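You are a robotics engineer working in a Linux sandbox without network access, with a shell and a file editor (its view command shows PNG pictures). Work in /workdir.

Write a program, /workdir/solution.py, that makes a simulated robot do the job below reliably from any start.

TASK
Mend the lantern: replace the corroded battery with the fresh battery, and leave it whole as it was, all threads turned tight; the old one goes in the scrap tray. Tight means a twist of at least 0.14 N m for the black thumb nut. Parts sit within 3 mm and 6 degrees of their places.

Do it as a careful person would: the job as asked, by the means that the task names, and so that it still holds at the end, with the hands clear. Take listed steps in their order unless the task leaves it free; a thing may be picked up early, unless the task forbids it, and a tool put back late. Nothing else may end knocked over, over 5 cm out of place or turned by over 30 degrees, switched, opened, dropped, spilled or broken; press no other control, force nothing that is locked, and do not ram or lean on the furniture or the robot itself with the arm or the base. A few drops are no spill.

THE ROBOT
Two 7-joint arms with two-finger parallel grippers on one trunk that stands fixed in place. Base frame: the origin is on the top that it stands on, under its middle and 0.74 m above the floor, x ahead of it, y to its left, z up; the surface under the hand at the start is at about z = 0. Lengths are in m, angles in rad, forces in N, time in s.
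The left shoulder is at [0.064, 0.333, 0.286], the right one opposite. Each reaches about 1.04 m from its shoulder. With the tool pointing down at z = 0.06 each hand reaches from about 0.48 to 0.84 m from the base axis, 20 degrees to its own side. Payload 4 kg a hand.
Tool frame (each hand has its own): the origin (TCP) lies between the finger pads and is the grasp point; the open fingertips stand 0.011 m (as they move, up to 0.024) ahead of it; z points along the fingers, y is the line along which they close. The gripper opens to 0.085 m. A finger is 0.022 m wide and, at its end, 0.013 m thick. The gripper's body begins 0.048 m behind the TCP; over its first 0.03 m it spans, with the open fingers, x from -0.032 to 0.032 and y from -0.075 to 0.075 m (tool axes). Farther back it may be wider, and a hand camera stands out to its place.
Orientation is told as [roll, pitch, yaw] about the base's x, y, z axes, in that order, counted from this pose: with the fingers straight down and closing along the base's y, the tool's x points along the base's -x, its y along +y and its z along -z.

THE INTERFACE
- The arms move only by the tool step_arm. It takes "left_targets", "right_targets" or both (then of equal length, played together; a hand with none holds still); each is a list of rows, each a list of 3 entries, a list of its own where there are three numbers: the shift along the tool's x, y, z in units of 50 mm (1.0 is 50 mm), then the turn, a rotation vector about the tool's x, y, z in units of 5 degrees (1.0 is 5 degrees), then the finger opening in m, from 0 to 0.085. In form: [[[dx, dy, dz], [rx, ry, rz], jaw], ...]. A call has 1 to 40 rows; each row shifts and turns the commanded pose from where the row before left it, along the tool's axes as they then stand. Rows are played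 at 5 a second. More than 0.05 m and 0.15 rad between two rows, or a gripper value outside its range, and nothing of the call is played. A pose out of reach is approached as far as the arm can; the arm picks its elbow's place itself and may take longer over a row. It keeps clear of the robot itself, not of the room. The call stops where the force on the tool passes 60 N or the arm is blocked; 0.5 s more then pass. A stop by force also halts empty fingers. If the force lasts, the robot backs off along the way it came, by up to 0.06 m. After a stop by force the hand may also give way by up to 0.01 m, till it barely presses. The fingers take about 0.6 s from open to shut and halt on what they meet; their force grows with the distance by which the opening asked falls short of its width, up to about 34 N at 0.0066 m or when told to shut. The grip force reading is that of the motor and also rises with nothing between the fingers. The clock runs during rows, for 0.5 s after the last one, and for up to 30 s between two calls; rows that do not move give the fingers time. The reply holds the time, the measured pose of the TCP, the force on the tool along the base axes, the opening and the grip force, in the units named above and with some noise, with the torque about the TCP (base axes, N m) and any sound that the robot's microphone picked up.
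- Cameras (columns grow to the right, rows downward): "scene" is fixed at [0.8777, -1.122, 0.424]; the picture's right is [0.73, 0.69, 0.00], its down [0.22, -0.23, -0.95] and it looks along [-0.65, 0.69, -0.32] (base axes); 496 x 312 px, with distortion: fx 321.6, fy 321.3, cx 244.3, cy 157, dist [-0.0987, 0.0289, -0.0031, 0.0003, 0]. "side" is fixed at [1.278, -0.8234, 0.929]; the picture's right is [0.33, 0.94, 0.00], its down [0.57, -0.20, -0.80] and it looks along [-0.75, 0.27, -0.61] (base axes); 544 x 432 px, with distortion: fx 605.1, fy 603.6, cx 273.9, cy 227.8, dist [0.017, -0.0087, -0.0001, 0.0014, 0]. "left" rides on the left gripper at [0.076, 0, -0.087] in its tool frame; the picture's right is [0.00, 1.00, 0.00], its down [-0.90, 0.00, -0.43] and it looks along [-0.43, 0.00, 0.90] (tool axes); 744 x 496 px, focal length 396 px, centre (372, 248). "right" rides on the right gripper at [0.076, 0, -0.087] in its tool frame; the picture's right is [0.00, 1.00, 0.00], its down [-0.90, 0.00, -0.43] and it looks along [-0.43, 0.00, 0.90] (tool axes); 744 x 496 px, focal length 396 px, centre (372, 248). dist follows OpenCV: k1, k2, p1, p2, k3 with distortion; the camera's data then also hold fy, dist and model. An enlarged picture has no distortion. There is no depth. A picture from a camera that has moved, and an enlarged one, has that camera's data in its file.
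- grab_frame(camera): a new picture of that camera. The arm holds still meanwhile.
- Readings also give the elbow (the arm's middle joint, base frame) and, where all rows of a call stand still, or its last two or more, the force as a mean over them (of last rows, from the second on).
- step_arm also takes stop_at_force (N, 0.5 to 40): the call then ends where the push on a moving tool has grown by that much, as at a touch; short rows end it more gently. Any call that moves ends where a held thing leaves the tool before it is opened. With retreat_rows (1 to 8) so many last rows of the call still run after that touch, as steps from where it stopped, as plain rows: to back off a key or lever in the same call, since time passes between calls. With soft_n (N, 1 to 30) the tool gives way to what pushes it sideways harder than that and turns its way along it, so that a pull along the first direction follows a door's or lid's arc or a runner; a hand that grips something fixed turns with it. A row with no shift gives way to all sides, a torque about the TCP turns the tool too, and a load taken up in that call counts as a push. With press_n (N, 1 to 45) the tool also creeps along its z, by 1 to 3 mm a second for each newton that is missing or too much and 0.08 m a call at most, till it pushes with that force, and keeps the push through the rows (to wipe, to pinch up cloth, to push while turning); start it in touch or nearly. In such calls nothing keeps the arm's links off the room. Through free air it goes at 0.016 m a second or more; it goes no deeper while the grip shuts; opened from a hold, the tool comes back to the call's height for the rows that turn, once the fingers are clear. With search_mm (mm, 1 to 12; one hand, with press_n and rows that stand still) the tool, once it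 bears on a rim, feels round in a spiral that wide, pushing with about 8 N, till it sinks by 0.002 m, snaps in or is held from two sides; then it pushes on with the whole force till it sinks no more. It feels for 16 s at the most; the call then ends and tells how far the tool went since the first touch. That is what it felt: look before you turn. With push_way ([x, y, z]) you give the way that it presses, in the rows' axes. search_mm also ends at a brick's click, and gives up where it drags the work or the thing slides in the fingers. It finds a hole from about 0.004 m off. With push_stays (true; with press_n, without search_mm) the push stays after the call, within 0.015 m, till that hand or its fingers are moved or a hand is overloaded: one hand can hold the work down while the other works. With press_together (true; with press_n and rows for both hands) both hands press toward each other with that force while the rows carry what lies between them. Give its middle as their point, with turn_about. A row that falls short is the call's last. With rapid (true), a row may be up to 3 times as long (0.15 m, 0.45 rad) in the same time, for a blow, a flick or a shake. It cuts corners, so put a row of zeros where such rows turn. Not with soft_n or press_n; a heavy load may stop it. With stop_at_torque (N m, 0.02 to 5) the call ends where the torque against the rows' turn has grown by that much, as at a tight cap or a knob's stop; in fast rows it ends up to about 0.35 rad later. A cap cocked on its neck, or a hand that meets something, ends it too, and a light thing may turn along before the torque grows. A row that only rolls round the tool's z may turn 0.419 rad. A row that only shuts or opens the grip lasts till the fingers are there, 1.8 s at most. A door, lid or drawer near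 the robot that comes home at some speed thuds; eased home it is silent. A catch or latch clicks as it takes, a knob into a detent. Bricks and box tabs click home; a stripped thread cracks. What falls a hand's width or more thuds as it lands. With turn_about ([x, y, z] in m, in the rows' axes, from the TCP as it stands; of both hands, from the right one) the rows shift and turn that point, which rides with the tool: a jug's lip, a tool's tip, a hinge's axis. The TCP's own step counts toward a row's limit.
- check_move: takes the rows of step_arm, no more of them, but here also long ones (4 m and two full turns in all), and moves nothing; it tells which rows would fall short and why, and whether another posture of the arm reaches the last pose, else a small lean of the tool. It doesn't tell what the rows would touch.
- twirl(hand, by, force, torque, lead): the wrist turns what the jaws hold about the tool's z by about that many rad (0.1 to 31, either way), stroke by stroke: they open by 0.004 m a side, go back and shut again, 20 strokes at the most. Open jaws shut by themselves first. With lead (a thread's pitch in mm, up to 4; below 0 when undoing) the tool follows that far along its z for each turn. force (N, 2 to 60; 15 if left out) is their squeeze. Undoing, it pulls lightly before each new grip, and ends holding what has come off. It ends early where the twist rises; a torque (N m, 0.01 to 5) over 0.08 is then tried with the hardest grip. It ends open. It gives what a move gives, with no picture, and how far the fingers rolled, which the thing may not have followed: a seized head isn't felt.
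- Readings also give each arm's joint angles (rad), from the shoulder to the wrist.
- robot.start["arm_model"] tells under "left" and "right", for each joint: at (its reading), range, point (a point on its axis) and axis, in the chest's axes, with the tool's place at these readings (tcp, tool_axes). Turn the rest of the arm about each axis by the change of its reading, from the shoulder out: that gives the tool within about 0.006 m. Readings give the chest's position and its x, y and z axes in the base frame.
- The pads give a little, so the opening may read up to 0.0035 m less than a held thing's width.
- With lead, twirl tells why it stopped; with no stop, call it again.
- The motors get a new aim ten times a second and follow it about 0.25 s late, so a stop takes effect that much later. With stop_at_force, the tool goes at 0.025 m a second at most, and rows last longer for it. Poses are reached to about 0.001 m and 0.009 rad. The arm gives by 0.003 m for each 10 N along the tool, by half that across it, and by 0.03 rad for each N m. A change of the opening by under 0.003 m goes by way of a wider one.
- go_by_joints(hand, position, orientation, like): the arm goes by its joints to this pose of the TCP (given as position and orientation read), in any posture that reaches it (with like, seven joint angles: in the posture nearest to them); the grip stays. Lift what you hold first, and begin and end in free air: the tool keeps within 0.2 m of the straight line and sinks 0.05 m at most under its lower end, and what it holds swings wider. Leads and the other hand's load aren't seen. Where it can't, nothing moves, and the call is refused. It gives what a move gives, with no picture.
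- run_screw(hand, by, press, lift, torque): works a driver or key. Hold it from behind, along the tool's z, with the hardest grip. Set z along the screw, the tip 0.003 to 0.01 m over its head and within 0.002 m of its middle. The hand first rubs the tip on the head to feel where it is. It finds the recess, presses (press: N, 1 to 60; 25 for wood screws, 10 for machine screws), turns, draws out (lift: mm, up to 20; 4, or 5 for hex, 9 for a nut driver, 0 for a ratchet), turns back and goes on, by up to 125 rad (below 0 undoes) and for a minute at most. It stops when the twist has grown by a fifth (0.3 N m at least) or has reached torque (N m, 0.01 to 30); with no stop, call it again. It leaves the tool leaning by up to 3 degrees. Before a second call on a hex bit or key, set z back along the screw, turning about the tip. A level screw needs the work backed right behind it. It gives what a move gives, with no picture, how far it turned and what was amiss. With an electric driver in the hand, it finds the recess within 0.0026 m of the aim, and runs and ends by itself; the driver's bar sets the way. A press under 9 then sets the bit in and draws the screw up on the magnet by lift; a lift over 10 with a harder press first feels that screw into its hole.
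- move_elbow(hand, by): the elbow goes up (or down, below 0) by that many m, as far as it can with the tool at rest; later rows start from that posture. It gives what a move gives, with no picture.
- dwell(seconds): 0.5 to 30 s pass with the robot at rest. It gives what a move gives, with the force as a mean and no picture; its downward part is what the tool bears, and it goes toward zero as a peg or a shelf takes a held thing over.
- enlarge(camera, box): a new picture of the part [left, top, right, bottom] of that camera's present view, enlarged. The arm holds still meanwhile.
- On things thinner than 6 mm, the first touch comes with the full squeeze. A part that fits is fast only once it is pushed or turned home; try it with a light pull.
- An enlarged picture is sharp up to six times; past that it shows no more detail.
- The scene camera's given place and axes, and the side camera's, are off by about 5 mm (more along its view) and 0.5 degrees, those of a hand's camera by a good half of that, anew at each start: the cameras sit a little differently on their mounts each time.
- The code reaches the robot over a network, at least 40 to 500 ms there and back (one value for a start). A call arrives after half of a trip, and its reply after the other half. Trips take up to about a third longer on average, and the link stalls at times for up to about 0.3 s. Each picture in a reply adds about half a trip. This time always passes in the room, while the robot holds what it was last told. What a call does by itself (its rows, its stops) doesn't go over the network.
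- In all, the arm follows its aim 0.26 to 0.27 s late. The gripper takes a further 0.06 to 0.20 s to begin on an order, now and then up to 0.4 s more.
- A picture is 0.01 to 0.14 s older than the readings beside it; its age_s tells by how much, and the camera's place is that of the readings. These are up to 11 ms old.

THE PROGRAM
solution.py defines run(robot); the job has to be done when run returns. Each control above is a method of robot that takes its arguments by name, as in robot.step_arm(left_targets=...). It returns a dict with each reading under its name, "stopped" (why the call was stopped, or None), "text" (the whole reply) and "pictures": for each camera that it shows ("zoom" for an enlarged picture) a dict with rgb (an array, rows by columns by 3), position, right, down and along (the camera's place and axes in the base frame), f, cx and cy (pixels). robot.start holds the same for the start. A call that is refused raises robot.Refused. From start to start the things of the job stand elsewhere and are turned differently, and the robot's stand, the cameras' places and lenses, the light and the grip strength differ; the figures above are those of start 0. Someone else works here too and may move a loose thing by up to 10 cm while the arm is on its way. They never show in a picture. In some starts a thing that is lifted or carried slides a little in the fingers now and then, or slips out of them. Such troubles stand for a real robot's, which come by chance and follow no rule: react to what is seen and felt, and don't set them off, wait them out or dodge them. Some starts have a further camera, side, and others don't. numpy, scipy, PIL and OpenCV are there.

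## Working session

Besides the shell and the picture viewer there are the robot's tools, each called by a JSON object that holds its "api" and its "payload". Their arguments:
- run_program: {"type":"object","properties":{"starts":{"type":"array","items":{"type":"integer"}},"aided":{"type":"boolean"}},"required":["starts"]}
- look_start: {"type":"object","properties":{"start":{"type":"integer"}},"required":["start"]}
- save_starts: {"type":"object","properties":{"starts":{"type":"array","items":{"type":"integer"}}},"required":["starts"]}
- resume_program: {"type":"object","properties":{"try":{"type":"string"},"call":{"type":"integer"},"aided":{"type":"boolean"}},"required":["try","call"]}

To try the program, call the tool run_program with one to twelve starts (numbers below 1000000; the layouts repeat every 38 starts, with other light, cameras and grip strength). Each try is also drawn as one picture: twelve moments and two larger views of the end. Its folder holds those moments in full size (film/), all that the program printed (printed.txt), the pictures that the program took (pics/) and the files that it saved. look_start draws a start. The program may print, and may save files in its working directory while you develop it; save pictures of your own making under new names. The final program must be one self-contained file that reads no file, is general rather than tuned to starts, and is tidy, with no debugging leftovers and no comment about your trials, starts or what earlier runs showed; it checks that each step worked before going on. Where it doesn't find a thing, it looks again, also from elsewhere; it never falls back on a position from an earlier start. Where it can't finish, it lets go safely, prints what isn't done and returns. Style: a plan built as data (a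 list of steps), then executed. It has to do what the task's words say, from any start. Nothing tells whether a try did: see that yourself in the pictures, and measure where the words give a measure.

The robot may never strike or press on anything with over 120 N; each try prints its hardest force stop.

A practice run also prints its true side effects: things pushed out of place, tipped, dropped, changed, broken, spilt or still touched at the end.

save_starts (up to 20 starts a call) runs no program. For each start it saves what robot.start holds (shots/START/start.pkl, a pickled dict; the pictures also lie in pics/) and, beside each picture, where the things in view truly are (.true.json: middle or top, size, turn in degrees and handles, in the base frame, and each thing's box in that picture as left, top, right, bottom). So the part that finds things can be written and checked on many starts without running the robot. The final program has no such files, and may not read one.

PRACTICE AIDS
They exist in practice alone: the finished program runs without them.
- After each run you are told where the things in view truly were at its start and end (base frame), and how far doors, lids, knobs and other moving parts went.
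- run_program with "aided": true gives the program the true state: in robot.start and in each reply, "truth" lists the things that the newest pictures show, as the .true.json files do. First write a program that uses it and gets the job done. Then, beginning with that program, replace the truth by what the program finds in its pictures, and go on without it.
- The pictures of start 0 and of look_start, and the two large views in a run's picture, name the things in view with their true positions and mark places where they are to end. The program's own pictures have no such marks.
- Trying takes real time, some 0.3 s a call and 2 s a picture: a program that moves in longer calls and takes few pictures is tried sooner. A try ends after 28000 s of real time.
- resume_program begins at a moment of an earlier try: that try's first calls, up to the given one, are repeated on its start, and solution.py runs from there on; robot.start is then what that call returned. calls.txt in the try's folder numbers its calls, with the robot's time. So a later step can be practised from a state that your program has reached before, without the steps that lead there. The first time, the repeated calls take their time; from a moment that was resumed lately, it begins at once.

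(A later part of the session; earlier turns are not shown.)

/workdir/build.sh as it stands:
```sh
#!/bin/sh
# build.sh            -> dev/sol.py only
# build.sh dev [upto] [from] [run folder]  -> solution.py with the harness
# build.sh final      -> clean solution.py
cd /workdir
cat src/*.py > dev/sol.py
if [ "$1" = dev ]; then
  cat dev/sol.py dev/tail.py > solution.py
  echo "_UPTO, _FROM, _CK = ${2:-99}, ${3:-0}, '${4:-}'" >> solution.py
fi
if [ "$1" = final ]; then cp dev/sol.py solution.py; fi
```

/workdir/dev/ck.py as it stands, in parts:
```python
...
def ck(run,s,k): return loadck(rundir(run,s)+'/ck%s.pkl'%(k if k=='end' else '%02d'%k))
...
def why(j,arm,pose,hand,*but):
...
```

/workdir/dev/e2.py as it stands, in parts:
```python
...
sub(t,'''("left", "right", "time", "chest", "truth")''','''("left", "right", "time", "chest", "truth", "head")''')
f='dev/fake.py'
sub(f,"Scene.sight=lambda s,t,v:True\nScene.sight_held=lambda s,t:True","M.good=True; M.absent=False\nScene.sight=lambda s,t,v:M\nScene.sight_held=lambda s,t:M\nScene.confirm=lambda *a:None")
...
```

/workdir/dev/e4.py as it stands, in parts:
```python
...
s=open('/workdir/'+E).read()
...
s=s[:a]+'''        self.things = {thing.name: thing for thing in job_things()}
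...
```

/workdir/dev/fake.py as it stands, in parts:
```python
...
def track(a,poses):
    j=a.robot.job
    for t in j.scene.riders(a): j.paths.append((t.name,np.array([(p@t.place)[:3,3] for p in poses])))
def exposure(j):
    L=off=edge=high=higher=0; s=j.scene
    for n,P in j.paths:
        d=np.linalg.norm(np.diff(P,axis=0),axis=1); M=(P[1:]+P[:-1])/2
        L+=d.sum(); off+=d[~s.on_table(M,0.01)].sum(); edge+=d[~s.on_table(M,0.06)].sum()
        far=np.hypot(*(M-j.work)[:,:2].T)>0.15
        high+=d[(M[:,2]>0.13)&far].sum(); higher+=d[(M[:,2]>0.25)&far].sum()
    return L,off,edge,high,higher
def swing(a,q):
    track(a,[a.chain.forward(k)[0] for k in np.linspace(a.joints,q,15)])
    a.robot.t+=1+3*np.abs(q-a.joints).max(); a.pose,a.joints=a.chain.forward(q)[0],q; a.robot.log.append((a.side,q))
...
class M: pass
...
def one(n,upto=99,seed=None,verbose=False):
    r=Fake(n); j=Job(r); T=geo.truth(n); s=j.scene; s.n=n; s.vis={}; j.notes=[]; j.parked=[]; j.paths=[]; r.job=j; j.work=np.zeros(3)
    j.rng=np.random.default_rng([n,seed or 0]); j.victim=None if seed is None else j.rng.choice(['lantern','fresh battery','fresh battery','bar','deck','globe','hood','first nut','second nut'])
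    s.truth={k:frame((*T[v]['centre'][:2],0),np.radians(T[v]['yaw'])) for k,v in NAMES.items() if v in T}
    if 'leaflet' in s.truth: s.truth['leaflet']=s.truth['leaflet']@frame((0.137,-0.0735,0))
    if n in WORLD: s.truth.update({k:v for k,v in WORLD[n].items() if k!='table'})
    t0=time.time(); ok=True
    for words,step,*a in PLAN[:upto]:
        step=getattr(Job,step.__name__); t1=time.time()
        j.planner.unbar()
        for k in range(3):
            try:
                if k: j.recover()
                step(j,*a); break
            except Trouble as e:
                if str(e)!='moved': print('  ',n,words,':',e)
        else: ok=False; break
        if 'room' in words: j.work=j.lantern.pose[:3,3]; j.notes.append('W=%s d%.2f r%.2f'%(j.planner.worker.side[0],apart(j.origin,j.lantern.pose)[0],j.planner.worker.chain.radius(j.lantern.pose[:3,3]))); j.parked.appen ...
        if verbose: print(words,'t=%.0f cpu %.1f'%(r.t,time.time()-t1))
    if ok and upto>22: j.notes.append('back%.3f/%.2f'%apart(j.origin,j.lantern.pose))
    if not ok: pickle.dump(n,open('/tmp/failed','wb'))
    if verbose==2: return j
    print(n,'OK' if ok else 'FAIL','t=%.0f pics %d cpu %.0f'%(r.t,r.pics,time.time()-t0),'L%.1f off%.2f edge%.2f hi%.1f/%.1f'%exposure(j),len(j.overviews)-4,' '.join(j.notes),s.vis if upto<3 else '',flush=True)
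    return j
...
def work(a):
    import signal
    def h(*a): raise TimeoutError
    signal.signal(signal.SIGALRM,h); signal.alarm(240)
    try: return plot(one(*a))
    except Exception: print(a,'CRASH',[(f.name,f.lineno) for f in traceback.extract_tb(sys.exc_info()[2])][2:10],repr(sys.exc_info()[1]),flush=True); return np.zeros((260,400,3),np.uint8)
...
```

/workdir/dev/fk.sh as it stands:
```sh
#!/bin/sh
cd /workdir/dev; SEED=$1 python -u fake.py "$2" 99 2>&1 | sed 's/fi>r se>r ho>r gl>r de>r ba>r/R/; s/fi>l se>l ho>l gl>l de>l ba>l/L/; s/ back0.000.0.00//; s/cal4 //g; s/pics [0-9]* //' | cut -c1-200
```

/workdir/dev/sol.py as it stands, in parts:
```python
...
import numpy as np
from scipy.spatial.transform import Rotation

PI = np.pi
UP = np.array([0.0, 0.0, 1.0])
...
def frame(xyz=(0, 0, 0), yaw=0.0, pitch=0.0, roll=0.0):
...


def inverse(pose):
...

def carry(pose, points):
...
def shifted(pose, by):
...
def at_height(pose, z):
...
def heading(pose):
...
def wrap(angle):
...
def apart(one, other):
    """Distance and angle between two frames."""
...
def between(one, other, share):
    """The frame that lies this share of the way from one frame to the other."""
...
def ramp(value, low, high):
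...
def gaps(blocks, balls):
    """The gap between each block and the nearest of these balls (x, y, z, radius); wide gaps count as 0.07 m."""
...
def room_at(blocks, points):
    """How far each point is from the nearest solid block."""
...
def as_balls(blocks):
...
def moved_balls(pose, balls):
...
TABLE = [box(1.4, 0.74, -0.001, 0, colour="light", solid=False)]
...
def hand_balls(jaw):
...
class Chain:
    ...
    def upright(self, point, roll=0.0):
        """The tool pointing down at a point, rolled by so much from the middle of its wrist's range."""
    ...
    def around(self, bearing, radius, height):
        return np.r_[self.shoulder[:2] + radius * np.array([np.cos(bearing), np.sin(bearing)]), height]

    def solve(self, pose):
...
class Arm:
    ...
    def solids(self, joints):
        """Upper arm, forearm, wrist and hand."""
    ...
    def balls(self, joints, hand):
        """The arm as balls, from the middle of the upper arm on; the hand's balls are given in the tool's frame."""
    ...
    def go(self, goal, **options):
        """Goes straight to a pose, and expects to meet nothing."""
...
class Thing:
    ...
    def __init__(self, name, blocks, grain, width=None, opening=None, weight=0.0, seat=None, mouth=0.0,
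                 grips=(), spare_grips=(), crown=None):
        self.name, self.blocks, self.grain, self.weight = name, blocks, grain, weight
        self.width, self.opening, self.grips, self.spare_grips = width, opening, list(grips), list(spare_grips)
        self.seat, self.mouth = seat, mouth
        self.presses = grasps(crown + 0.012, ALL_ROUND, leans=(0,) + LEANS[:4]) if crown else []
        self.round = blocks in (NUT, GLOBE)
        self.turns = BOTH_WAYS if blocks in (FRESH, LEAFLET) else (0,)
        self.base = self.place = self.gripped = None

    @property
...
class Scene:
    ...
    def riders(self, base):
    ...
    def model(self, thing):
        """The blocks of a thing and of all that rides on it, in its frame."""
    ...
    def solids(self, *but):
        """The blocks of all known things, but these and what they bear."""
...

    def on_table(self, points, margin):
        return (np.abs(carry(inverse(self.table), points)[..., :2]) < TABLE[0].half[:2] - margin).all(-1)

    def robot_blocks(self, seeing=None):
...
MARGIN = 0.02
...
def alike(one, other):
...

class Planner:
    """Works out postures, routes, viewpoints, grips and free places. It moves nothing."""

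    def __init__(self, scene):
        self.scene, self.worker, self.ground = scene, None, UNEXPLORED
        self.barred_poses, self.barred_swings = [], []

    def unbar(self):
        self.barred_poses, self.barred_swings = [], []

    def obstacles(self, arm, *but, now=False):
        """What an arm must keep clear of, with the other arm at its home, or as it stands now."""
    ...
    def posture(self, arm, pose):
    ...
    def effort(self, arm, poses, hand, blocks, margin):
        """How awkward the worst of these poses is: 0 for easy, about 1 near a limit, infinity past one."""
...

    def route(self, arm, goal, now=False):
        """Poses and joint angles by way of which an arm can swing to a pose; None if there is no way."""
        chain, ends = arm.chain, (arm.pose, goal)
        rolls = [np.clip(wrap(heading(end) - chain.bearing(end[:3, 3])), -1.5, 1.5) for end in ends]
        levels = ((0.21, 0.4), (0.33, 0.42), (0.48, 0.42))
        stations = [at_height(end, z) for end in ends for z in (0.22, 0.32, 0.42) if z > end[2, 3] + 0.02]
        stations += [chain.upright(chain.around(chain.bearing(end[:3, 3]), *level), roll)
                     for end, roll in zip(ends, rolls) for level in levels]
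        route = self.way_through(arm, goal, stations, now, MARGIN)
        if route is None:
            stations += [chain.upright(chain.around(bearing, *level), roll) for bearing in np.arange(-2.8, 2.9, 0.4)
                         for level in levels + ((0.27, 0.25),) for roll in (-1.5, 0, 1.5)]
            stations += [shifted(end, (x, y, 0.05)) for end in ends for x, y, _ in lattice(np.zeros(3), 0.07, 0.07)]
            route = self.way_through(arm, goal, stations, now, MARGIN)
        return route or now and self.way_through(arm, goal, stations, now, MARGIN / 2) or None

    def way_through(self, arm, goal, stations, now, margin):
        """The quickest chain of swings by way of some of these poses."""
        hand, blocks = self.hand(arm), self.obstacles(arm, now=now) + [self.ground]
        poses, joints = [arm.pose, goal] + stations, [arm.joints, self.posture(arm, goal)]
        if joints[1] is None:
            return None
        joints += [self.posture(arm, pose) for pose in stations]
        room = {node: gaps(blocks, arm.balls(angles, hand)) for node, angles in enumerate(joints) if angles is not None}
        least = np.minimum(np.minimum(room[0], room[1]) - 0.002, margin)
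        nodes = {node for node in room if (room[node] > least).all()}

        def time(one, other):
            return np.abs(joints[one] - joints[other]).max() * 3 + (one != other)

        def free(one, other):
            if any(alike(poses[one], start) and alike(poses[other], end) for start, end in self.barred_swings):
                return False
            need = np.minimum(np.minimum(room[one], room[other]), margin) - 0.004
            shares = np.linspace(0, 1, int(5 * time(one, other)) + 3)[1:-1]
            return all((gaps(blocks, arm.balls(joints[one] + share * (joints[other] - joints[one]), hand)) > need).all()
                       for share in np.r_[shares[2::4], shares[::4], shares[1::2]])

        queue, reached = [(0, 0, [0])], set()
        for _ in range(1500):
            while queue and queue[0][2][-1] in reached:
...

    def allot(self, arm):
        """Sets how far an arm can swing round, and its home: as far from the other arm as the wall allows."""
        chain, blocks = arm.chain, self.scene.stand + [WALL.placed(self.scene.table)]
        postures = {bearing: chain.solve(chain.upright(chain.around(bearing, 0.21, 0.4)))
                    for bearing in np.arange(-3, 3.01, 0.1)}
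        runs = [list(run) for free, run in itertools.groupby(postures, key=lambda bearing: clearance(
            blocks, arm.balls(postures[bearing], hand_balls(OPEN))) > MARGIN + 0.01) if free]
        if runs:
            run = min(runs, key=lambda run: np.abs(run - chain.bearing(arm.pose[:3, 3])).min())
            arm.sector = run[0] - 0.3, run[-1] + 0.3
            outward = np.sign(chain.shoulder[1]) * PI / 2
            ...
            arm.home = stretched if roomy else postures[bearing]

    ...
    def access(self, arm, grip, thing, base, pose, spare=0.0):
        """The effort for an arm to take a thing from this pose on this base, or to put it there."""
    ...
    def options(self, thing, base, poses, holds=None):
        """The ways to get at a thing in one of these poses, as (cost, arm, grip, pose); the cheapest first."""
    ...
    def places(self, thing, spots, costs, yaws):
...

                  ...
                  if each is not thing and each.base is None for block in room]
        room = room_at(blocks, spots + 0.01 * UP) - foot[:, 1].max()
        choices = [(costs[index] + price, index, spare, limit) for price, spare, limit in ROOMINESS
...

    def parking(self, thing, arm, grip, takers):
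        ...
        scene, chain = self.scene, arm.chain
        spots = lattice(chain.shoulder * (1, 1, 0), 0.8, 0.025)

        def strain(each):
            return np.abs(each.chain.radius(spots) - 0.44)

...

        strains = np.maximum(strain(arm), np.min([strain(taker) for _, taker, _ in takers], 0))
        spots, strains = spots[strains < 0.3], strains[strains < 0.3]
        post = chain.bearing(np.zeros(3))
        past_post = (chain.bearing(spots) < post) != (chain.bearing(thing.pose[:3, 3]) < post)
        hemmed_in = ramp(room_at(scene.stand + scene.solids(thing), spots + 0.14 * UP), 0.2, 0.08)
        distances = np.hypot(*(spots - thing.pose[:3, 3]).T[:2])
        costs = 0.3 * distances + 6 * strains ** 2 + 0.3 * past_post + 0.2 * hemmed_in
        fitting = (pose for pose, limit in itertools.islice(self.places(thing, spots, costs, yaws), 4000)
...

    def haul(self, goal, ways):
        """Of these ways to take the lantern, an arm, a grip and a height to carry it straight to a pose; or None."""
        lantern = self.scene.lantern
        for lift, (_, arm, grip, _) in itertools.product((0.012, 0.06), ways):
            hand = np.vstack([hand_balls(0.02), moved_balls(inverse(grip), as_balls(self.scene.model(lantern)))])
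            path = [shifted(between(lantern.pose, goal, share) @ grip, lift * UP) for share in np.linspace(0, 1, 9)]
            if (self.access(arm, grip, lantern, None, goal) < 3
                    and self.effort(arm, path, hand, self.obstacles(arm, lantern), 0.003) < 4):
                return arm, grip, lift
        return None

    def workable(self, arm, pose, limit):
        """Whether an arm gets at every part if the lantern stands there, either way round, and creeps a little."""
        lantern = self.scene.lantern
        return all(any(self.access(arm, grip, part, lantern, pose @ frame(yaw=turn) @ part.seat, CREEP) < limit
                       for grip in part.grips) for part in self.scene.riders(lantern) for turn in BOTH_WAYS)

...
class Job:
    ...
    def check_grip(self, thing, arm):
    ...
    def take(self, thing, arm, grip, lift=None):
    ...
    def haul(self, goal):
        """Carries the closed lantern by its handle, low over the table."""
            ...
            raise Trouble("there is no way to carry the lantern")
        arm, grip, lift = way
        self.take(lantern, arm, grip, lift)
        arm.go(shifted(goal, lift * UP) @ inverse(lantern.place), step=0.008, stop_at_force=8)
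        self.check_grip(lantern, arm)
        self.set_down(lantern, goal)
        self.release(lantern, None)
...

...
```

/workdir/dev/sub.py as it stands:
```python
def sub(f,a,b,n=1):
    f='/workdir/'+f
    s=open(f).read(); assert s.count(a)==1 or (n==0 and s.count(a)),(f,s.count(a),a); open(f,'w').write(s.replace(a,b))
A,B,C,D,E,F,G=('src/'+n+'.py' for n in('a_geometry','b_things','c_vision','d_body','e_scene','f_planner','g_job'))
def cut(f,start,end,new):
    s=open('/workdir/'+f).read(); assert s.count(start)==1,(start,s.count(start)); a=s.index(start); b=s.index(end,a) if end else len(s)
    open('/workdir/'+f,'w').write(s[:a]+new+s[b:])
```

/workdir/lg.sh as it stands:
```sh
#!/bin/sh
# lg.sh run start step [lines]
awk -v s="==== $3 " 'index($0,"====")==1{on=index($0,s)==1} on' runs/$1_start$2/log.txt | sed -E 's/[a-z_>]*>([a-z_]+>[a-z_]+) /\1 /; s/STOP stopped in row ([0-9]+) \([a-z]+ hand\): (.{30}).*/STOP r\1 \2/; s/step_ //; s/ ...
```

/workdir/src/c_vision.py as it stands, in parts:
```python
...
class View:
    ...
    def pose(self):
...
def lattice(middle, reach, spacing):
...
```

View /workdir/pics/t2.png

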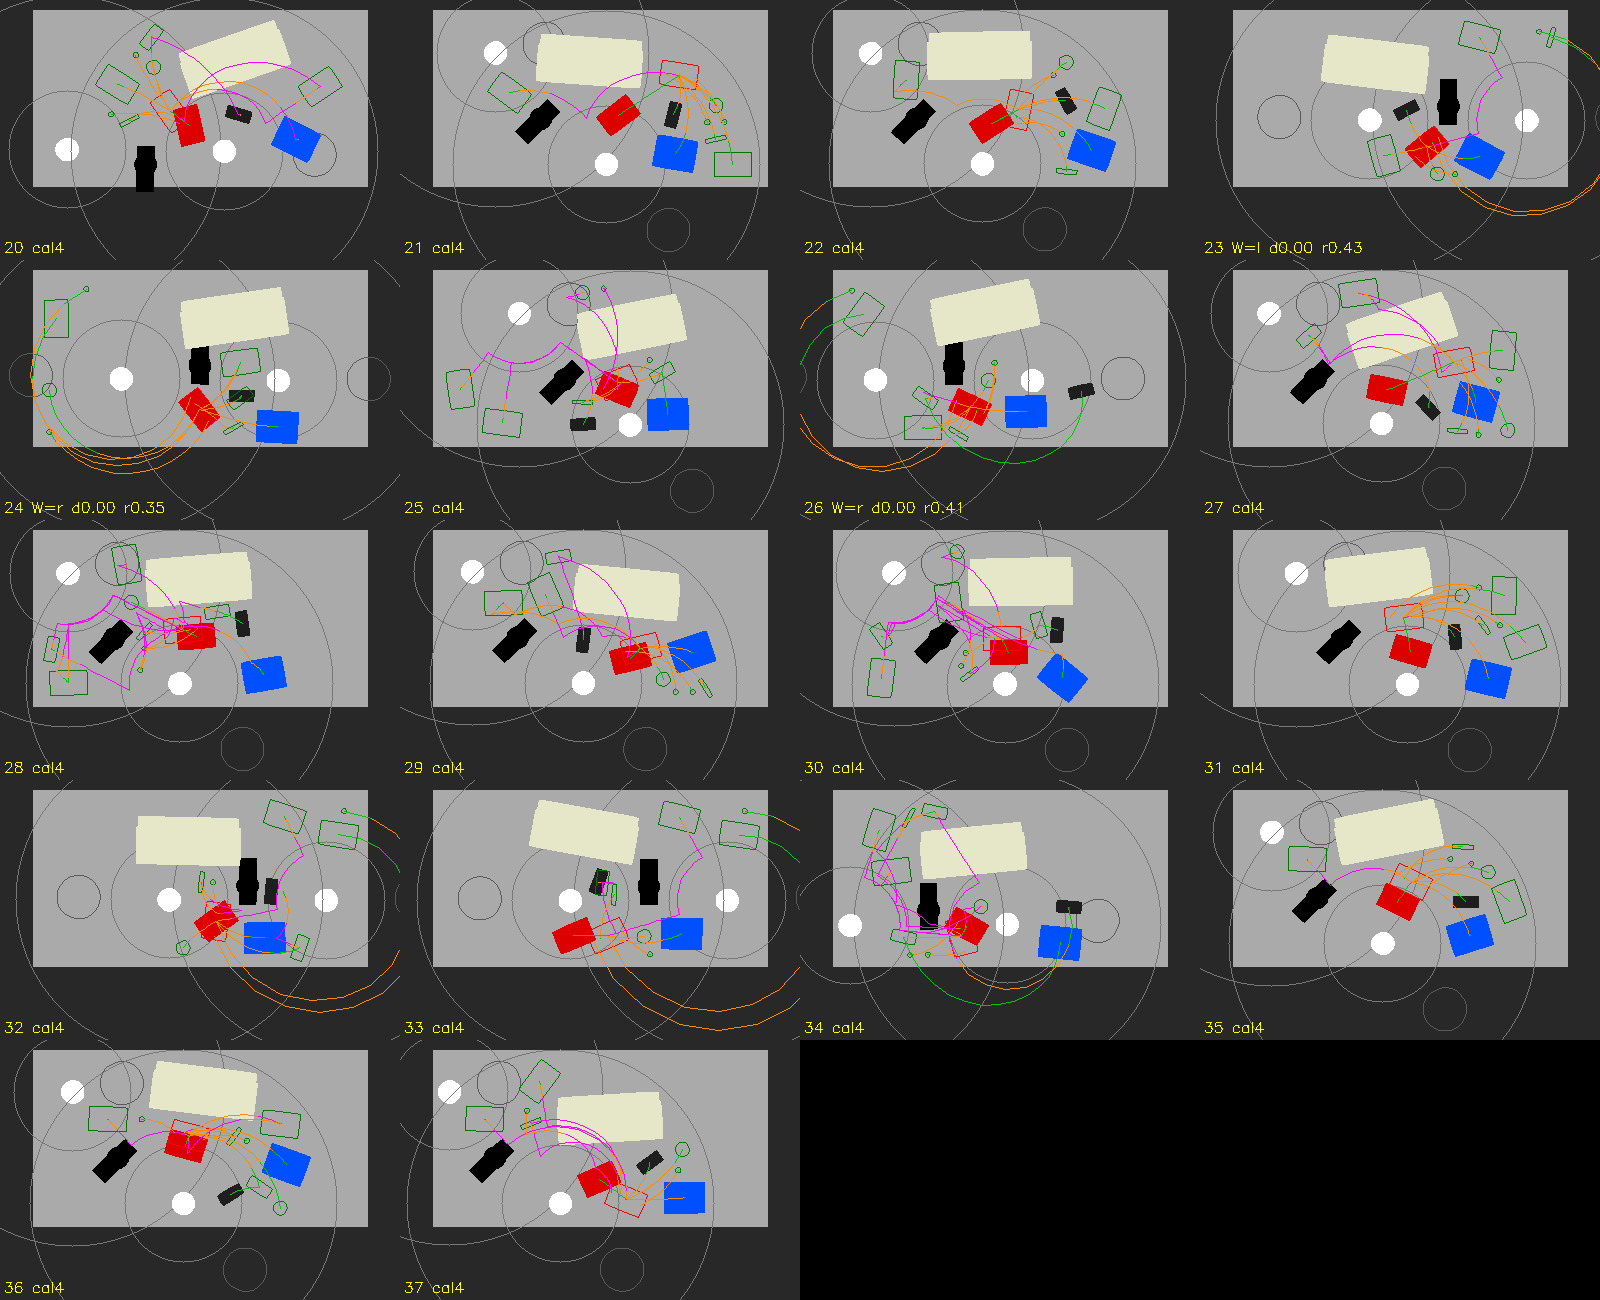

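```bash
cd /workdir/dev; sort -n /tmp/bash_jobs.1000/1f3f8e3a914f/stdout > base_e9.txt; python - <<'EOF'
from sub import *
sub(A,'''from scipy.spatial.transform import Rotation
''','''from scipy.sparse.csgraph import dijkstra
from scipy.spatial import KDTree
from scipy.spatial.transform import Rotation
''')
sub(D,'''        return np.r_[self.shoulder[:2] + radius * np.array([np.cos(bearing), np.sin(bearing)]), height]
''','''        x, y, _ = self.shoulder
        return np.stack([x + radius * np.cos(bearing), y + radius * np.sin(bearing), height], -1)
''')
sub(F,'''class Planner:
''','''class Hazard:
    """The harm that it may do if a thing slips from the hand: 1 low over the bare table, more high up or over
    other things, and most beyond the table's edge. The risk of a way is the hazard summed along it.
    """

    def __init__(self, scene, thing):
        self.spots = lattice(np.zeros(3), 1.2, 0.025)
        room = room_at(scene.solids(thing) + scene.stand, self.spots + 0.002 * UP) - thing.radius
        self.harm = 1 + 5 * ramp(room, 0.02, -0.03) + 20 * ramp(scene.inset(self.spots), 0.09, 0.0)

    def at(self, points):
        x, y = np.moveaxis(np.rint((points[..., :2] + 1.2) / 0.025).astype(int), -1, 0)
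        return self.harm[x * 97 + y] + 6 * ramp(points[..., 2], 0.12, 0.4)

    def swings(self, chain, points):
        """The risk of a swing round the shoulder between each two of these points."""
        polar, back = np.unique(np.c_[chain.bearing(points), chain.radius(points), points[:, 2]].round(3), axis=0,
                                return_inverse=True)
        track = chain.around(*np.moveaxis(np.linspace(polar[:, None], polar, 12), -1, 0))
        risks = (np.linalg.norm(np.diff(track, axis=0), axis=-1) * self.at((track[1:] + track[:-1]) / 2)).sum(0)
        return risks[back][:, back]

    def spread(self, arm, start):
        """The spots on the table's plane that an arm reaches, and the least risk of a way from a point to each."""
        bearings, radii = arm.chain.bearing(self.spots), arm.chain.radius(self.spots)
        inside = (0.19 < radii) & (radii < 0.74) & (max(arm.sector[0], -3) < bearings) & (bearings < min(arm.sector[1], 3))
        tree, harm = KDTree(self.spots[inside]), self.harm[inside]
        steps = tree.sparse_distance_matrix(tree, 0.04, output_type="coo_matrix")
        steps.data *= (harm[steps.row] + harm[steps.col]) / 2
        return tree.data, dijkstra(steps, indices=tree.query(start)[1])


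class Planner:
''')
cut(F,'''    def route(self, arm, goal, now=False):''','''    def allot(self, arm):''','''    def route(self, arm, goal, now=False):
        """Poses and joint angles by way of which an arm can swing to a pose; None if there is no way."""
        if self.posture(arm, goal) is None:
            return None
        chain, ends = arm.chain, (arm.pose, goal)
        bearings = [chain.bearing(end[:3, 3]) for end in ends]
        rolls = [np.clip(wrap(heading(end) - bearing), -1.5, 1.5) for end, bearing in zip(ends, bearings)]
        levels = ((0.21, 0.4), (0.33, 0.42), (0.48, 0.42))
        stations = [at_height(end, z) for end in ends for z in (0.22, 0.32, 0.42) if z > end[2, 3] + 0.02]
        stations += [chain.upright(chain.around(bearing, *level), roll)
                     for bearing, roll in zip(bearings, rolls) for level in levels]
        for thing in self.scene.riders(arm):
            lean, hang = inverse(frame(goal[:3, 3], heading(goal))) @ goal, np.linalg.norm(thing.place[:3, 3])
            stations += [frame(chain.around(bearing, radius, hang + height), bearing + roll) @ lean
                         for bearing in np.linspace(*bearings, int(np.ptp(bearings) / 0.35) + 2)
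                         for radius in (0.2, 0.26, 0.34, 0.44, 0.56) for height in (0.1, 0.19)
                         for roll in np.linspace(-2.25, 2.25, 7)]
        route = self.way_through(arm, goal, stations, now, MARGIN)
        if route is None:
            stations += [chain.upright(chain.around(bearing, *level), roll) for bearing in np.arange(-2.8, 2.9, 0.4)
                         for level in levels + ((0.27, 0.25),) for roll in (-1.5, 0, 1.5)]
            stations += [shifted(end, (x, y, 0.05)) for end in ends for x, y, _ in lattice(np.zeros(3), 0.07, 0.07)]
            route = self.way_through(arm, goal, stations, now, MARGIN)
        return route or now and self.way_through(arm, goal, stations, now, MARGIN / 2) or None

    def way_through(self, arm, goal, stations, now, margin):
        """The quickest and safest chain of swings by way of some of these poses."""
        hand, blocks = self.hand(arm), self.obstacles(arm, now=now) + [self.ground]
        stops = zip([arm.pose, goal] + stations, [arm.joints] + [self.posture(arm, pose) for pose in [goal] + stations])
        stops = [(pose, angles, gaps(blocks, arm.balls(angles, hand))) for pose, angles in stops if angles is not None]
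        least = np.minimum(np.minimum(stops[0][2], stops[1][2]) - 0.002, margin)
        poses, joints, room = map(np.array, zip(*(stop for stop in stops if (stop[2] > least).all())))
        turns = np.abs(joints[:, None] - joints)
        costs = 3 * turns.max(2) + 1
        for thing in self.scene.riders(arm):
            costs += 20 * Hazard(self.scene, thing).swings(arm.chain, (poses @ thing.place)[:, :3, 3])

        @lru_cache(None)
        def free(one, other):
            if any(alike(poses[one], start) and alike(poses[other], end) for start, end in self.barred_swings):
                return False
            need = np.minimum(np.minimum(room[one], room[other]), margin) - 0.004
            shares = np.linspace(0, 1, int(15 * turns[one, other].max()) + 8)[1:-1]
            return all((gaps(blocks, arm.balls(joints[one] + share * (joints[other] - joints[one]), hand)) > need).all()
                       for share in np.r_[shares[2::4], shares[::4], shares[1::2]])

        near_by = turns[:, :, 0] < (7 if len(poses) < 20 else 0.5)
        near_by[0, 1] = True
        path = cheapest_path(np.where(near_by, costs, np.inf), free)
        if path is None:
            return None
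        on_path = np.isin(np.arange(len(poses)), path)
        path = cheapest_path(np.where(np.outer(on_path, on_path), costs, np.inf), free)
        return [(poses[node], joints[node]) for node in path[1:]]

''')
sub(F,'''class Hazard:
''','''def cheapest_path(costs, free):
    """A cheap path from node 0 to node 1 along free edges, or None. As few edges as may be are tried."""
    ahead = 1.2 * dijkstra(costs.T, indices=1)
    queue, reached = [(0, 0, [0])], set()
    for _ in range(1500):
        while queue and queue[0][2][-1] in reached:
            heapq.heappop(queue)
        if not queue:
            break
        _, spent, path = heapq.heappop(queue)
        last = path[-1]
        if last and not free(path[-2], last):
            continue
        if last == 1:
            return path
        reached.add(last)
        for node in np.flatnonzero(np.isfinite(costs[last] + ahead)).tolist():
            heapq.heappush(queue, (spent + costs[last, node] + ahead[node], spent + costs[last, node], path + [node]))
    return None


class Hazard:
''')
sub(E,'''        self.base = self.place = self.gripped = None
''','''        self.radius = as_balls(blocks)[:, 1].max()
        self.base = self.place = self.gripped = None
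''')
sub(E,'''    def on_table(self, points, margin):
        return (np.abs(carry(inverse(self.table), points)[..., :2]) < TABLE[0].half[:2] - margin).all(-1)
''','''    def inset(self, points):
        """How far inside the table's edge these points lie."""
        return (TABLE[0].half[:2] - np.abs(carry(inverse(self.table), points)[..., :2])).min(-1)

    def on_table(self, points, margin):
        return self.inset(points) > margin
''')
sub(F,'''        spots = lattice(chain.shoulder * (1, 1, 0), 0.8, 0.025)

        def strain''','''        spots, risks = Hazard(scene, thing).spread(arm, thing.pose[:3, 3] * (1, 1, 0))

        def strain''')
sub(F,'''        spots, strains = spots[strains < 0.3], strains[strains < 0.3]
''','''        spots, risks, strains = (each[strains < 0.3] for each in (spots, risks, strains))
''')
sub(F,'''        distances = np.hypot(*(spots - thing.pose[:3, 3]).T[:2])
        costs = 0.3 * distances + 6''','''        costs = 0.4 * risks + 6''')
sub(F,"- foot[:, 1].max()","- thing.radius")
f='dev/fake.py'
cut(f,'def exposure(j):','def swing(a,q):','''def exposure(j):
    L=off=edge=high=higher=risk=0; s=j.scene
    for n,P,H in j.paths:
        d=np.linalg.norm(np.diff(P,axis=0),axis=1); M=(P[1:]+P[:-1])/2
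        L+=d.sum(); off+=d[~s.on_table(M,0.01)].sum(); edge+=d[~s.on_table(M,0.06)].sum()
        far=np.hypot(*(M-j.work)[:,:2].T)>0.15
        high+=d[(M[:,2]>0.13)&far].sum(); higher+=d[(M[:,2]>0.25)&far].sum(); risk+=(H*np.linalg.norm(np.diff(P,axis=0)[:,:2],axis=1)).sum()
    return L,off,edge,high,higher,risk
''')
sub(f,"for t in j.scene.riders(a): j.paths.append((t.name,np.array([(p@t.place)[:3,3] for p in poses])))","""for t in j.scene.riders(a):
        P=np.array([(p@t.place)[:3,3] for p in poses]); j.paths.append((t.name,P,Hazard(j.scene,t).at((P[1:]+P[:-1])/2) if np.ptp(P[:,:2],axis=0).max()>0.01 else 0))""")
sub(f,"hi%.1f/%.1f'","hi%.1f/%.1f R%.0f'")
sub(f,"    for n,P in j.paths:\n        for p,q","    for n,P,_ in j.paths:\n        for p,q")
sub(f,"signal.alarm(240)","signal.alarm(500)")
EOF
cd ..; ./build.sh; time timeout 560 dev/fk.sh None "[26,0,28,20]" | cut -c1-140
```

```text
0 OK t=1371 cpu 49 L8.2 off0.00 edge0.00 hi1.8/0.0 R16 5 W=r d0.06 r0.28 R 
26 OK t=1432 cpu 67 L9.0 off0.00 edge0.00 hi1.0/0.0 R18 5 W=r d0.00 r0.41 R lean0.35 fr>l 
20 OK t=1468 cpu 43 L9.0 off0.00 edge0.00 hi1.5/0.0 R19 5 lean0.35 W=r d0.10 r0.28 R lean0.55 fr>l 
28 OK t=1610 cpu 84 L11.3 off0.00 edge0.00 hi2.2/0.0 R26 5 lean0.30 W=l d0.06 r0.54 L co>l cal0 lean0.60 fr>r 
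real	2m14.901s
user	3m23.554s
sys	0m1.714s
```

View /workdir/pics/t.png

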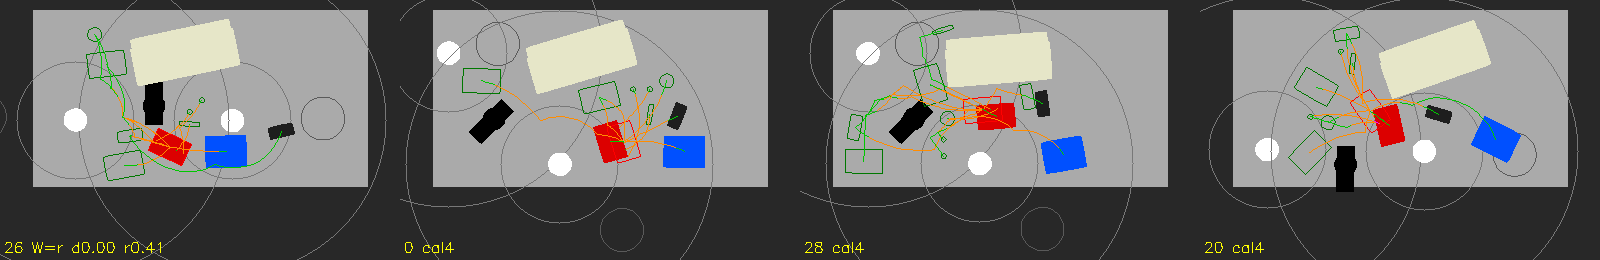

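```bash
cd /workdir; (dev/fk.sh None "list(range(38))" > dev/o1.txt 2>&1; echo done) 
```

```text
Still running in the background as job /tmp/bash_jobs.1000/acf54b64dd78 (pid 3280).
```

```bash
cd /workdir; sleep 200; sort -n dev/o1.txt | cut -c1-120; cat /tmp/bash_jobs.1000/acf54b64dd78/stdout
```

```text
0 OK t=1371 cpu 43 L8.2 off0.00 edge0.00 hi1.8/0.0 R16 5 W=r d0.06 r0.28 R 
1 OK t=1413 cpu 43 L8.7 off0.00 edge0.00 hi1.2/0.0 R18 5 W=r d0.08 r0.28 R 
2 OK t=1302 cpu 44 L8.5 off0.00 edge0.00 hi1.4/0.0 R15 5 W=r d0.00 r0.30 R lean0.60 fr>r 
3 OK t=1248 cpu 43 L8.5 off0.00 edge0.00 hi1.3/0.0 R15 5 W=l d0.00 r0.32 L 
4 OK t=1341 cpu 57 L8.1 off0.00 edge0.00 hi1.4/0.0 R15 5 W=r d0.09 r0.28 R 
5 OK t=1375 cpu 72 L8.1 off0.00 edge0.00 hi1.0/0.0 R17 5 W=r d0.32 r0.54 R 
6 OK t=1387 cpu 77 L8.6 off0.00 edge0.00 hi1.9/0.0 R17 6 lean0.35 W=r d0.12 r0.28 R 
7 OK t=1419 cpu 80 L9.0 off0.00 edge0.00 hi1.6/0.0 R16 5 W=r d0.08 r0.28 R lean0.60 fr>r 
8 OK t=1398 cpu 63 L9.0 off0.00 edge0.00 hi1.2/0.0 R17 5 W=r d0.06 r0.28 R lean0.35 fr>r 
9 OK t=1410 cpu 82 L9.4 off0.00 edge0.00 hi1.0/0.0 R18 5 lean0.35 W=r d0.29 r0.28 R 
10 OK t=1441 cpu 67 L9.0 off0.00 edge0.00 hi1.0/0.0 R16 5 lean0.35 W=r d0.12 r0.27 R 
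11 OK t=1446 cpu 55 L9.6 off0.00 edge0.00 hi0.8/0.0 R17 5 W=r d0.03 r0.32 R lean0.30 fr>r 
12 OK t=1381 cpu 57 L9.1 off0.00 edge0.00 hi1.7/0.0 R17 5 W=r d0.06 r0.28 R 
13 OK t=1410 cpu 55 L9.3 off0.00 edge0.00 hi2.0/0.0 R20 5 lean0.35 W=r d0.08 r0.27 R 
14 OK t=1414 cpu 46 L9.6 off0.00 edge0.00 hi1.0/0.0 R16 5 W=r d0.34 r0.27 R 
15 OK t=1379 cpu 49 L8.5 off0.00 edge0.00 hi1.8/0.0 R18 5 W=r d0.06 r0.27 R 
16 OK t=1418 cpu 56 L8.9 off0.00 edge0.14 hi1.6/0.0 R17 5 lean0.35 W=r d0.18 r0.28 R lean0.60 fr>r 
17 OK t=1470 cpu 55 L9.4 off0.00 edge0.00 hi1.3/0.0 R16 5 W=r d0.07 r0.27 R lean0.75 fr>r 
18 OK t=1353 cpu 53 L8.0 off0.00 edge0.00 hi1.3/0.0 R15 5 W=r d0.08 r0.27 R 
19 OK t=1437 cpu 67 L8.9 off0.00 edge0.00 hi1.0/0.0 R16 5 W=r d0.00 r0.45 R co>r 
20 OK t=1468 cpu 62 L9.0 off0.00 edge0.00 hi1.5/0.0 R19 5 lean0.35 W=r d0.10 r0.28 R lean0.55 fr>l 
21 OK t=1395 cpu 64 L8.2 off0.00 edge0.00 hi1.0/0.0 R16 5 W=r d0.31 r0.48 R 
22 OK t=1379 cpu 63 L8.1 off0.00 edge0.00 hi1.6/0.0 R16 5 lean0.35 W=r d0.13 r0.27 R 
23 OK t=1359 cpu 61 L8.4 off0.00 edge0.00 hi1.1/0.0 R16 5 W=l d0.00 r0.43 L 
24 OK t=1364 cpu 72 L9.9 off0.00 edge0.00 hi0.7/0.0 R15 5 W=r d0.00 r0.35 R lean0.30 fr>r 
25 OK t=1561 cpu 89 L11.3 off0.00 edge0.00 hi2.7/0.0 R23 5 lean0.30 W=l d0.03 r0.50 L co>l lean0.35 
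26 OK t=1432 cpu 71 L9.0 off0.00 edge0.00 hi1.0/0.0 R18 5 W=r d0.00 r0.41 R lean0.35 fr>l 
27 OK t=1425 cpu 70 L9.4 off0.00 edge0.00 hi1.7/0.0 R18 5 lean0.60 W=r d0.30 r0.40 R lean0.35 fr>r lean0.30 
28 OK t=1610 cpu 123 L11.3 off0.00 edge0.00 hi2.2/0.0 R26 5 lean0.30 W=l d0.06 r0.54 L co>l cal0 lean0.60 fr>r 
29 OK t=1396 cpu 71 L9.1 off0.00 edge0.00 hi1.2/0.0 R20 6 W=r d0.06 r0.28 R lean0.35 fr>r 
30 OK t=1599 cpu 103 L10.7 off0.00 edge0.00 hi2.0/0.0 R21 5 lean0.60 W=l d0.06 r0.53 L co>l fr>r lean0.60 
   31 find the things on it : the fresh battery is not to be seen
31 OK t=1469 cpu 84 L9.1 off0.00 edge0.00 hi2.4/0.0 R20 10 lean0.60 W=r d0.14 r0.28 R lean0.30 
32 OK t=1583 cpu 71 L10.1 off0.00 edge0.00 hi1.4/0.2 R22 5 W=l d0.00 r0.47 L SLIDE fresh battery r 0.05 lean0.00 fr>r 
33 OK t=1496 cpu 64 L9.4 off0.00 edge0.29 hi1.8/0.0 R21 5 lean0.60 W=l d0.14 r0.53 L fr>l lean0.30 
34 OK t=1770 cpu 113 L13.1 off0.38 edge0.69 hi3.7/0.7 R44 5 lean0.30 W=r d0.04 r0.47 R co>r fr>l 
35 OK t=1400 cpu 42 L8.2 off0.00 edge0.00 hi1.6/0.0 R17 6 lean0.35 W=r d0.10 r0.28 R 
36 OK t=1414 cpu 56 L8.8 off0.00 edge0.00 hi1.7/0.0 R16 6 W=r d0.04 r0.29 R lean0.35 fr>r 
37 OK t=1443 cpu 86 L10.8 off0.00 edge0.00 hi2.7/0.0 R21 5 W=r d0.14 r0.28 R 
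done
```

```bash
cd /workdir; ./lg.sh 029 59 2 30 | cut -c1-110; cd dev; python - <<'EOF'
from ck import *
j=ck(29,59,21); L=j.lantern
for t in j.things.values(): t.radius=as_balls(t.blocks)[:,1].max()
print(j.origin[:3,3],heading(j.origin),L.pose[:3,3],heading(L.pose))
ways=j.planner.options(L,None,[L.pose])
for c,arm,grip,_ in ways:
    hand = np.vstack([hand_balls(0.02), moved_balls(inverse(grip), as_balls(j.scene.model(L)))])
    print(round(c,2),arm.side,np.round(grip[2,2],2),j.planner.access(arm,grip,L,None,j.origin),why(j,arm,j.origin@grip,hand_balls(0.04),L))
    for lift in(0.012,0.06):
        print('    ',[round(float(j.planner.effort(arm,[shifted(between(L.pose, j.origin, share) @ grip, lift * UP)],hand,j.planner.obstacles(arm,L),0.003)),1) for share in np.linspace(0,1,9)])
EOF
```

```text
==== 2 make room to work on the lantern (call 25)
  26 t113 J l move>swing (0.2335 0.2112 0.4000) y2.54 w0.0445 F(0.4 -0.7 -0.9) cpu46.7
  27 t117 J r move>swing (0.3337 -0.5149 0.3366) y1.50 w0.0443 F(0.2 0.9 -0.9)
  28 t121 J r move>swing (0.3035 -0.2226 0.2724) y1.46 w0.0443 F(0.1 -0.4 -0.2)
       sight lantern good 163/199 doubt 0.1 ERR(1.6 3.1 -0.0) 0.2 tilt 0/0.0
  30 t142 J r move>swing (0.2408 -0.2193 0.2606) y1.59 w0.0443 F(0.1 -0.8 0.4) cpu18.5
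  32 t147 J r move>swing (0.2405 -0.2191 0.3408) y2.99 w0.0443 F(0.0 0.4 0.3)
  34 t152 J r move>swing (0.2401 -0.2187 0.2613) y-1.89 w0.0443 F(-0.8 -0.8 0.4)
  36 t158 J r move>swing (0.2410 -0.2190 0.3408) y-0.49 w0.0443 F(0.1 0.0 0.1)
       match good 631/698 doubt 0.1 [ 2.2 -1.9 -6.2  1.6 -0.8 -0.9]
  38 t169 J r move>swing (0.2394 -0.2227 0.2833) y3.00 w0.0443 F(-0.2 -0.7 -1.0) cpu2.3
       sight lantern good 153/163 doubt 0.1 ERR(-0.1 -0.8 -0.0) 0.1 tilt 0/0.0
  40 t171 r reach_for>grip (0.2394 -0.2227 0.2833) y3.00 w0.0400 F(0.0 -0.1 -0.1)
  41 t175 r take>reach_for (0.2392 -0.2222 0.2205) y3.00 w0.0400 F(-0.3 -0.2 -0.2)
       sight lantern good 164/175 doubt 0.1 ERR(-0.2 -0.9 -0.0) 0.1 tilt 0/0.0
  43 t178 r take>reach_for (0.2390 -0.2223 0.1834) y3.00 w0.0400 F(-0.2 -0.3 0.8)
       sight lantern good 168/182 doubt 0.1 ERR(-0.1 -1.0 0.0) 0.1 tilt 0/0.0
  45 t180 r take>grip (0.2391 -0.2223 0.1836) y3.00 w0.0135 F(0.1 -0.3 -0.1)
  46 t182 r take>go (0.2380 -0.2232 0.2434) y3.00 w0.0135 F(0.2 1.3 -10.6)
       held lantern True good 111/128 doubt 0.3 ERR(-0.6 -0.5 0.2) 0.1 tilt 0/0.2 in hand [-9.000e-01  1.000e-
  48 t197 r haul>go (0.5612 -0.2994 0.2438) y2.21 w0.0135 F(0.1 -0.9 -9.2)
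  49 t199 r set_down>go (0.5618 -0.2980 0.2136) y2.21 w0.0135 F(0.3 0.1 -9.9)
  50 t204 r set_down>touch (0.5623 -0.2985 0.1839) y2.21 w0.0135 F(0.4 -0.4 -8.5) STOP r19 the force on the to
  51 t205 r release>grip (0.5623 -0.2985 0.1839) y2.21 w0.0400 F(0.1 0.1 -1.9)
  52 t208 r release>go (0.5621 -0.2982 0.2223) y2.21 w0.0400 F(-1.1 -0.5 0.6)
  53 t210 r release>go (0.5622 -0.2977 0.2826) y2.21 w0.0400 F(-0.5 -0.3 0.7)
  54 t216 J r move>swing (0.5616 -0.3682 0.2722) y-2.52 w0.0400 F(0.0 -0.1 -1.0)
       sight lantern good 150/164 doubt 0.1 ERR(0.6 -0.4 0.0) -0.5 tilt 0/0.0
[ 0.241 -0.219 -0.   ] -0.13648680457351986 [ 0.562 -0.296  0.   ] -0.9103179334770128
0.05 right -1.0 0.034074953739986084 span 0.296 q7 -0.68 post True tray0 0.070 tray1 0.070
     [0.0, 0.0, 0.0, inf, inf, 0.8, 0.8, 0.4, 0.0]
     [0.0, 0.0, 0.0, inf, 0.4, 0.1, 0.0, 0.0, 0.0]
0.14 right -1.0 0.7432551735934811 span 0.296 q7 2.46 post True stand7 0.058 tray0 0.070
     [0.1, 0.3, 0.4, inf, inf, 1.5, 1.6, 1.2, 0.7]
     [0.1, 0.3, 0.4, inf, 1.0, 0.7, 0.8, 0.8, 0.7]
0.25 right -0.96 inf noIK span 0.247 roll -0.70
     [0.1, 0.1, 0.1, inf, inf, 0.9, 0.9, 0.9, 0.9]
     [0.1, 0.1, 0.1, inf, 0.4, 0.1, 0.1, 0.1, 0.1]
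0.33 right -0.94 inf noIK span 0.239 roll 2.44
     [0.1, 0.1, 0.1, inf, inf, 0.9, 1.0, 1.2, inf]
     [0.1, 0.1, 0.1, inf, 0.4, 0.1, 0.1, 0.1, 0.1]
0.44 right -0.94 0.02057076824187525 span 0.360 q7 -0.35 post True tray0 0.070 tray1 0.070
     [0.0, 0.0, 0.0, inf, inf, 0.8, 0.8, 0.4, 0.0]
     [0.0, 0.0, 0.0, inf, 0.4, 0.0, 0.0, 0.0, 0.0]
0.68 right -0.85 inf noIK span 0.211 roll -0.71
     [0.1, 0.1, 0.1, inf, inf, 1.3, inf, inf, inf]
     [0.1, 0.1, 0.1, inf, 0.4, 0.1, 0.2, 0.6, 0.9]
0.75 right -0.96 1.3580916359781663 span 0.351 q7 2.76 post True tray0 0.070 tray1 0.070
     [0.6, 0.7, 0.9, inf, inf, 2.0, 2.1, 1.8, 1.3]
     [0.5, 0.7, 0.8, inf, 1.4, 1.2, 1.2, 1.3, 1.3]
0.77 right -0.83 inf noIK span 0.205 roll 2.43
     [0.1, 0.1, 0.1, inf, inf, 1.5, inf, inf, inf]
     [0.1, 0.1, 0.1, inf, 0.4, 0.1, 0.4, 0.8, 1.2]
1.31 right -0.83 0.01589928096414417 span 0.401 q7 -0.25 post True tray0 0.070 tray1 0.070
     [0.2, 0.0, 0.0, inf, inf, 0.8, 0.8, 0.4, 0.0]
     [0.4, 0.0, 0.0, inf, 0.4, 0.0, 0.0, 0.0, 0.0]
1.62 right -0.85 1.5945175511660625 span 0.393 q7 2.88 post True tray0 0.070 tray1 0.070
     [0.8, 0.9, 1.0, inf, inf, 2.2, 2.3, 2.0, 1.6]
     [0.9, 0.8, 1.0, inf, 1.6, 1.4, 1.4, 1.5, 1.5]
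1.74 left -0.85 0.08804712484691052 span 0.551 q7 -1.76 post True stand7 0.033 idle0 0.047
     [0.4, 0.0, 0.0, inf, inf, 0.9, 0.9, 0.5, 0.1]
     [0.6, 0.2, 0.0, inf, 0.4, 0.1, 0.1, 0.1, 0.1]
```

```bash
cd /workdir/dev; python - <<'EOF'
from sub import *
cut(F,'''    def haul(self, goal, ways):''','''    def workable(self''','''    def haul(self, goal, ways):
        """Of these ways to take the lantern, an arm and grip that carry it to a pose, and three stops; or None."""
        lantern, start = self.scene.lantern, self.scene.lantern.pose
        holds = [(arm, grip) for _, arm, grip, _ in ways if self.access(arm, grip, lantern, None, goal) < 3]
        leg, aside = apart(start, goal)[0] / 2, np.cross(UP, (goal - start)[:3, 3])
        for bend, lift, (arm, grip) in itertools.product((0, 0.15, -0.15), (0.012, 0.06), holds):
            hand = np.vstack([hand_balls(0.02), moved_balls(inverse(grip), as_balls(self.scene.model(lantern)))])
            blocks, middle = self.obstacles(arm, lantern), shifted(between(start, goal, 0.5), bend * aside)
            stops = [shifted(pose, lift * UP) for pose in (start, middle, goal)]
            if all(self.effort(arm, [between(end, stops[1], share) @ grip for end in stops[::2]], hand, blocks,
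                               0.003 + min(0.1 * share * leg, 0.007)) < 4
                   for share in np.linspace(1, 0, int(leg / 0.02) + 3)):
                return arm, grip, stops
        return None

''')
sub(G,'''        arm, grip, lift = way
        self.take(lantern, arm, grip, lift)
        arm.go(shifted(goal, lift * UP) @ inverse(lantern.place), step=0.008, stop_at_force=8)
        self.check_grip(lantern, arm)
''','''        arm, grip, stops = way
        self.take(lantern, arm, grip, stops[0][2, 3])
        for stop in stops[1:]:
            arm.go(stop @ inverse(lantern.place), step=0.008, stop_at_force=8)
            self.check_grip(lantern, arm)
''')
EOF
cd ..; ./build.sh; grep -B8 -A6 "TROUBLE" runs/029_start61/log.txt | cut -c1-260; grep -h REFUSED runs/02[6-9]_start*/log.txt | cut -c1-250 | sed -E 's/^ *[0-9]+ //' | sort | uniq -c | sort -rn | head
```

```text
       sight lantern good 90/104 doubt 0.1 ERR(-1.0 0.4 0.0) -0.2F tilt 0/0.0
       sight hood good 89/104 doubt 0.1 ERR(0.0 0.4 0.0) -0.3F tilt 0/0.0
 173 t678 step_ l take_off>pick_up>take>reach_for>settle (0.1724 -0.0893 0.1831) y2.30 w0.0405 F(0.2 0.6 -0.1)
 174 t679 step_ l take_off>pick_up>take>grip (0.1722 -0.0895 0.1830) y2.30 w0.0137 F(0.3 0.0 0.6)
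 175 t681 step_ l take_off>pick_up>take (0.1722 -0.0896 0.2002) y2.30 w0.0134 F(-0.6 -0.1 -1.6)
 176 t684 step_ l take_off>pick_up>take>go (0.1718 -0.0892 0.2833) y2.30 w0.0134 F(-0.1 -0.3 -1.5)
 177 t684 grab_ l take_off>pick_up>take>sight_held>view pic28
       held hood True good 46/54 doubt 0.1 ERR(-0.3 0.7 1.0) -0.2F tilt 0/0.1 in hand [ 0.   0.3 45.3]
!!!! TROUBLE the arm found no way [('take_off', 1716), ('set_aside', 1568), ('put', 1550), ('travel', 1309), ('move', 1300)]
==== 6 take off the hood (call 177)
 178 t689 go_by l take_off>set_aside>put>travel>move>swing (0.4517 0.2332 0.2457) y-2.84 w0.0134 F(0.8 0.7 -0.2)
 179 t692 go_by l take_off>set_aside>put>travel>move>swing (0.3091 0.5994 0.2100) y-1.69 w0.0134 F(-0.4 0.3 -1.6)
 180 t696 go_by l take_off>set_aside>put>travel>move>swing (-0.0434 0.6389 0.1780) y-0.53 w0.0134 F(-0.5 -0.5 -0.8)
 181 t700 go_by l take_off>set_aside>put>travel>move>swing (-0.2143 0.3797 0.1499) y0.62 w0.0134 F(0.5 -1.0 -1.6)
 182 t700 grab_ l take_off>set_aside>put>sight_held>view pic29
      1 REFUSED go_by_joints put_in>bring>put>travel>move>swing it found no way there; nothing moved
```

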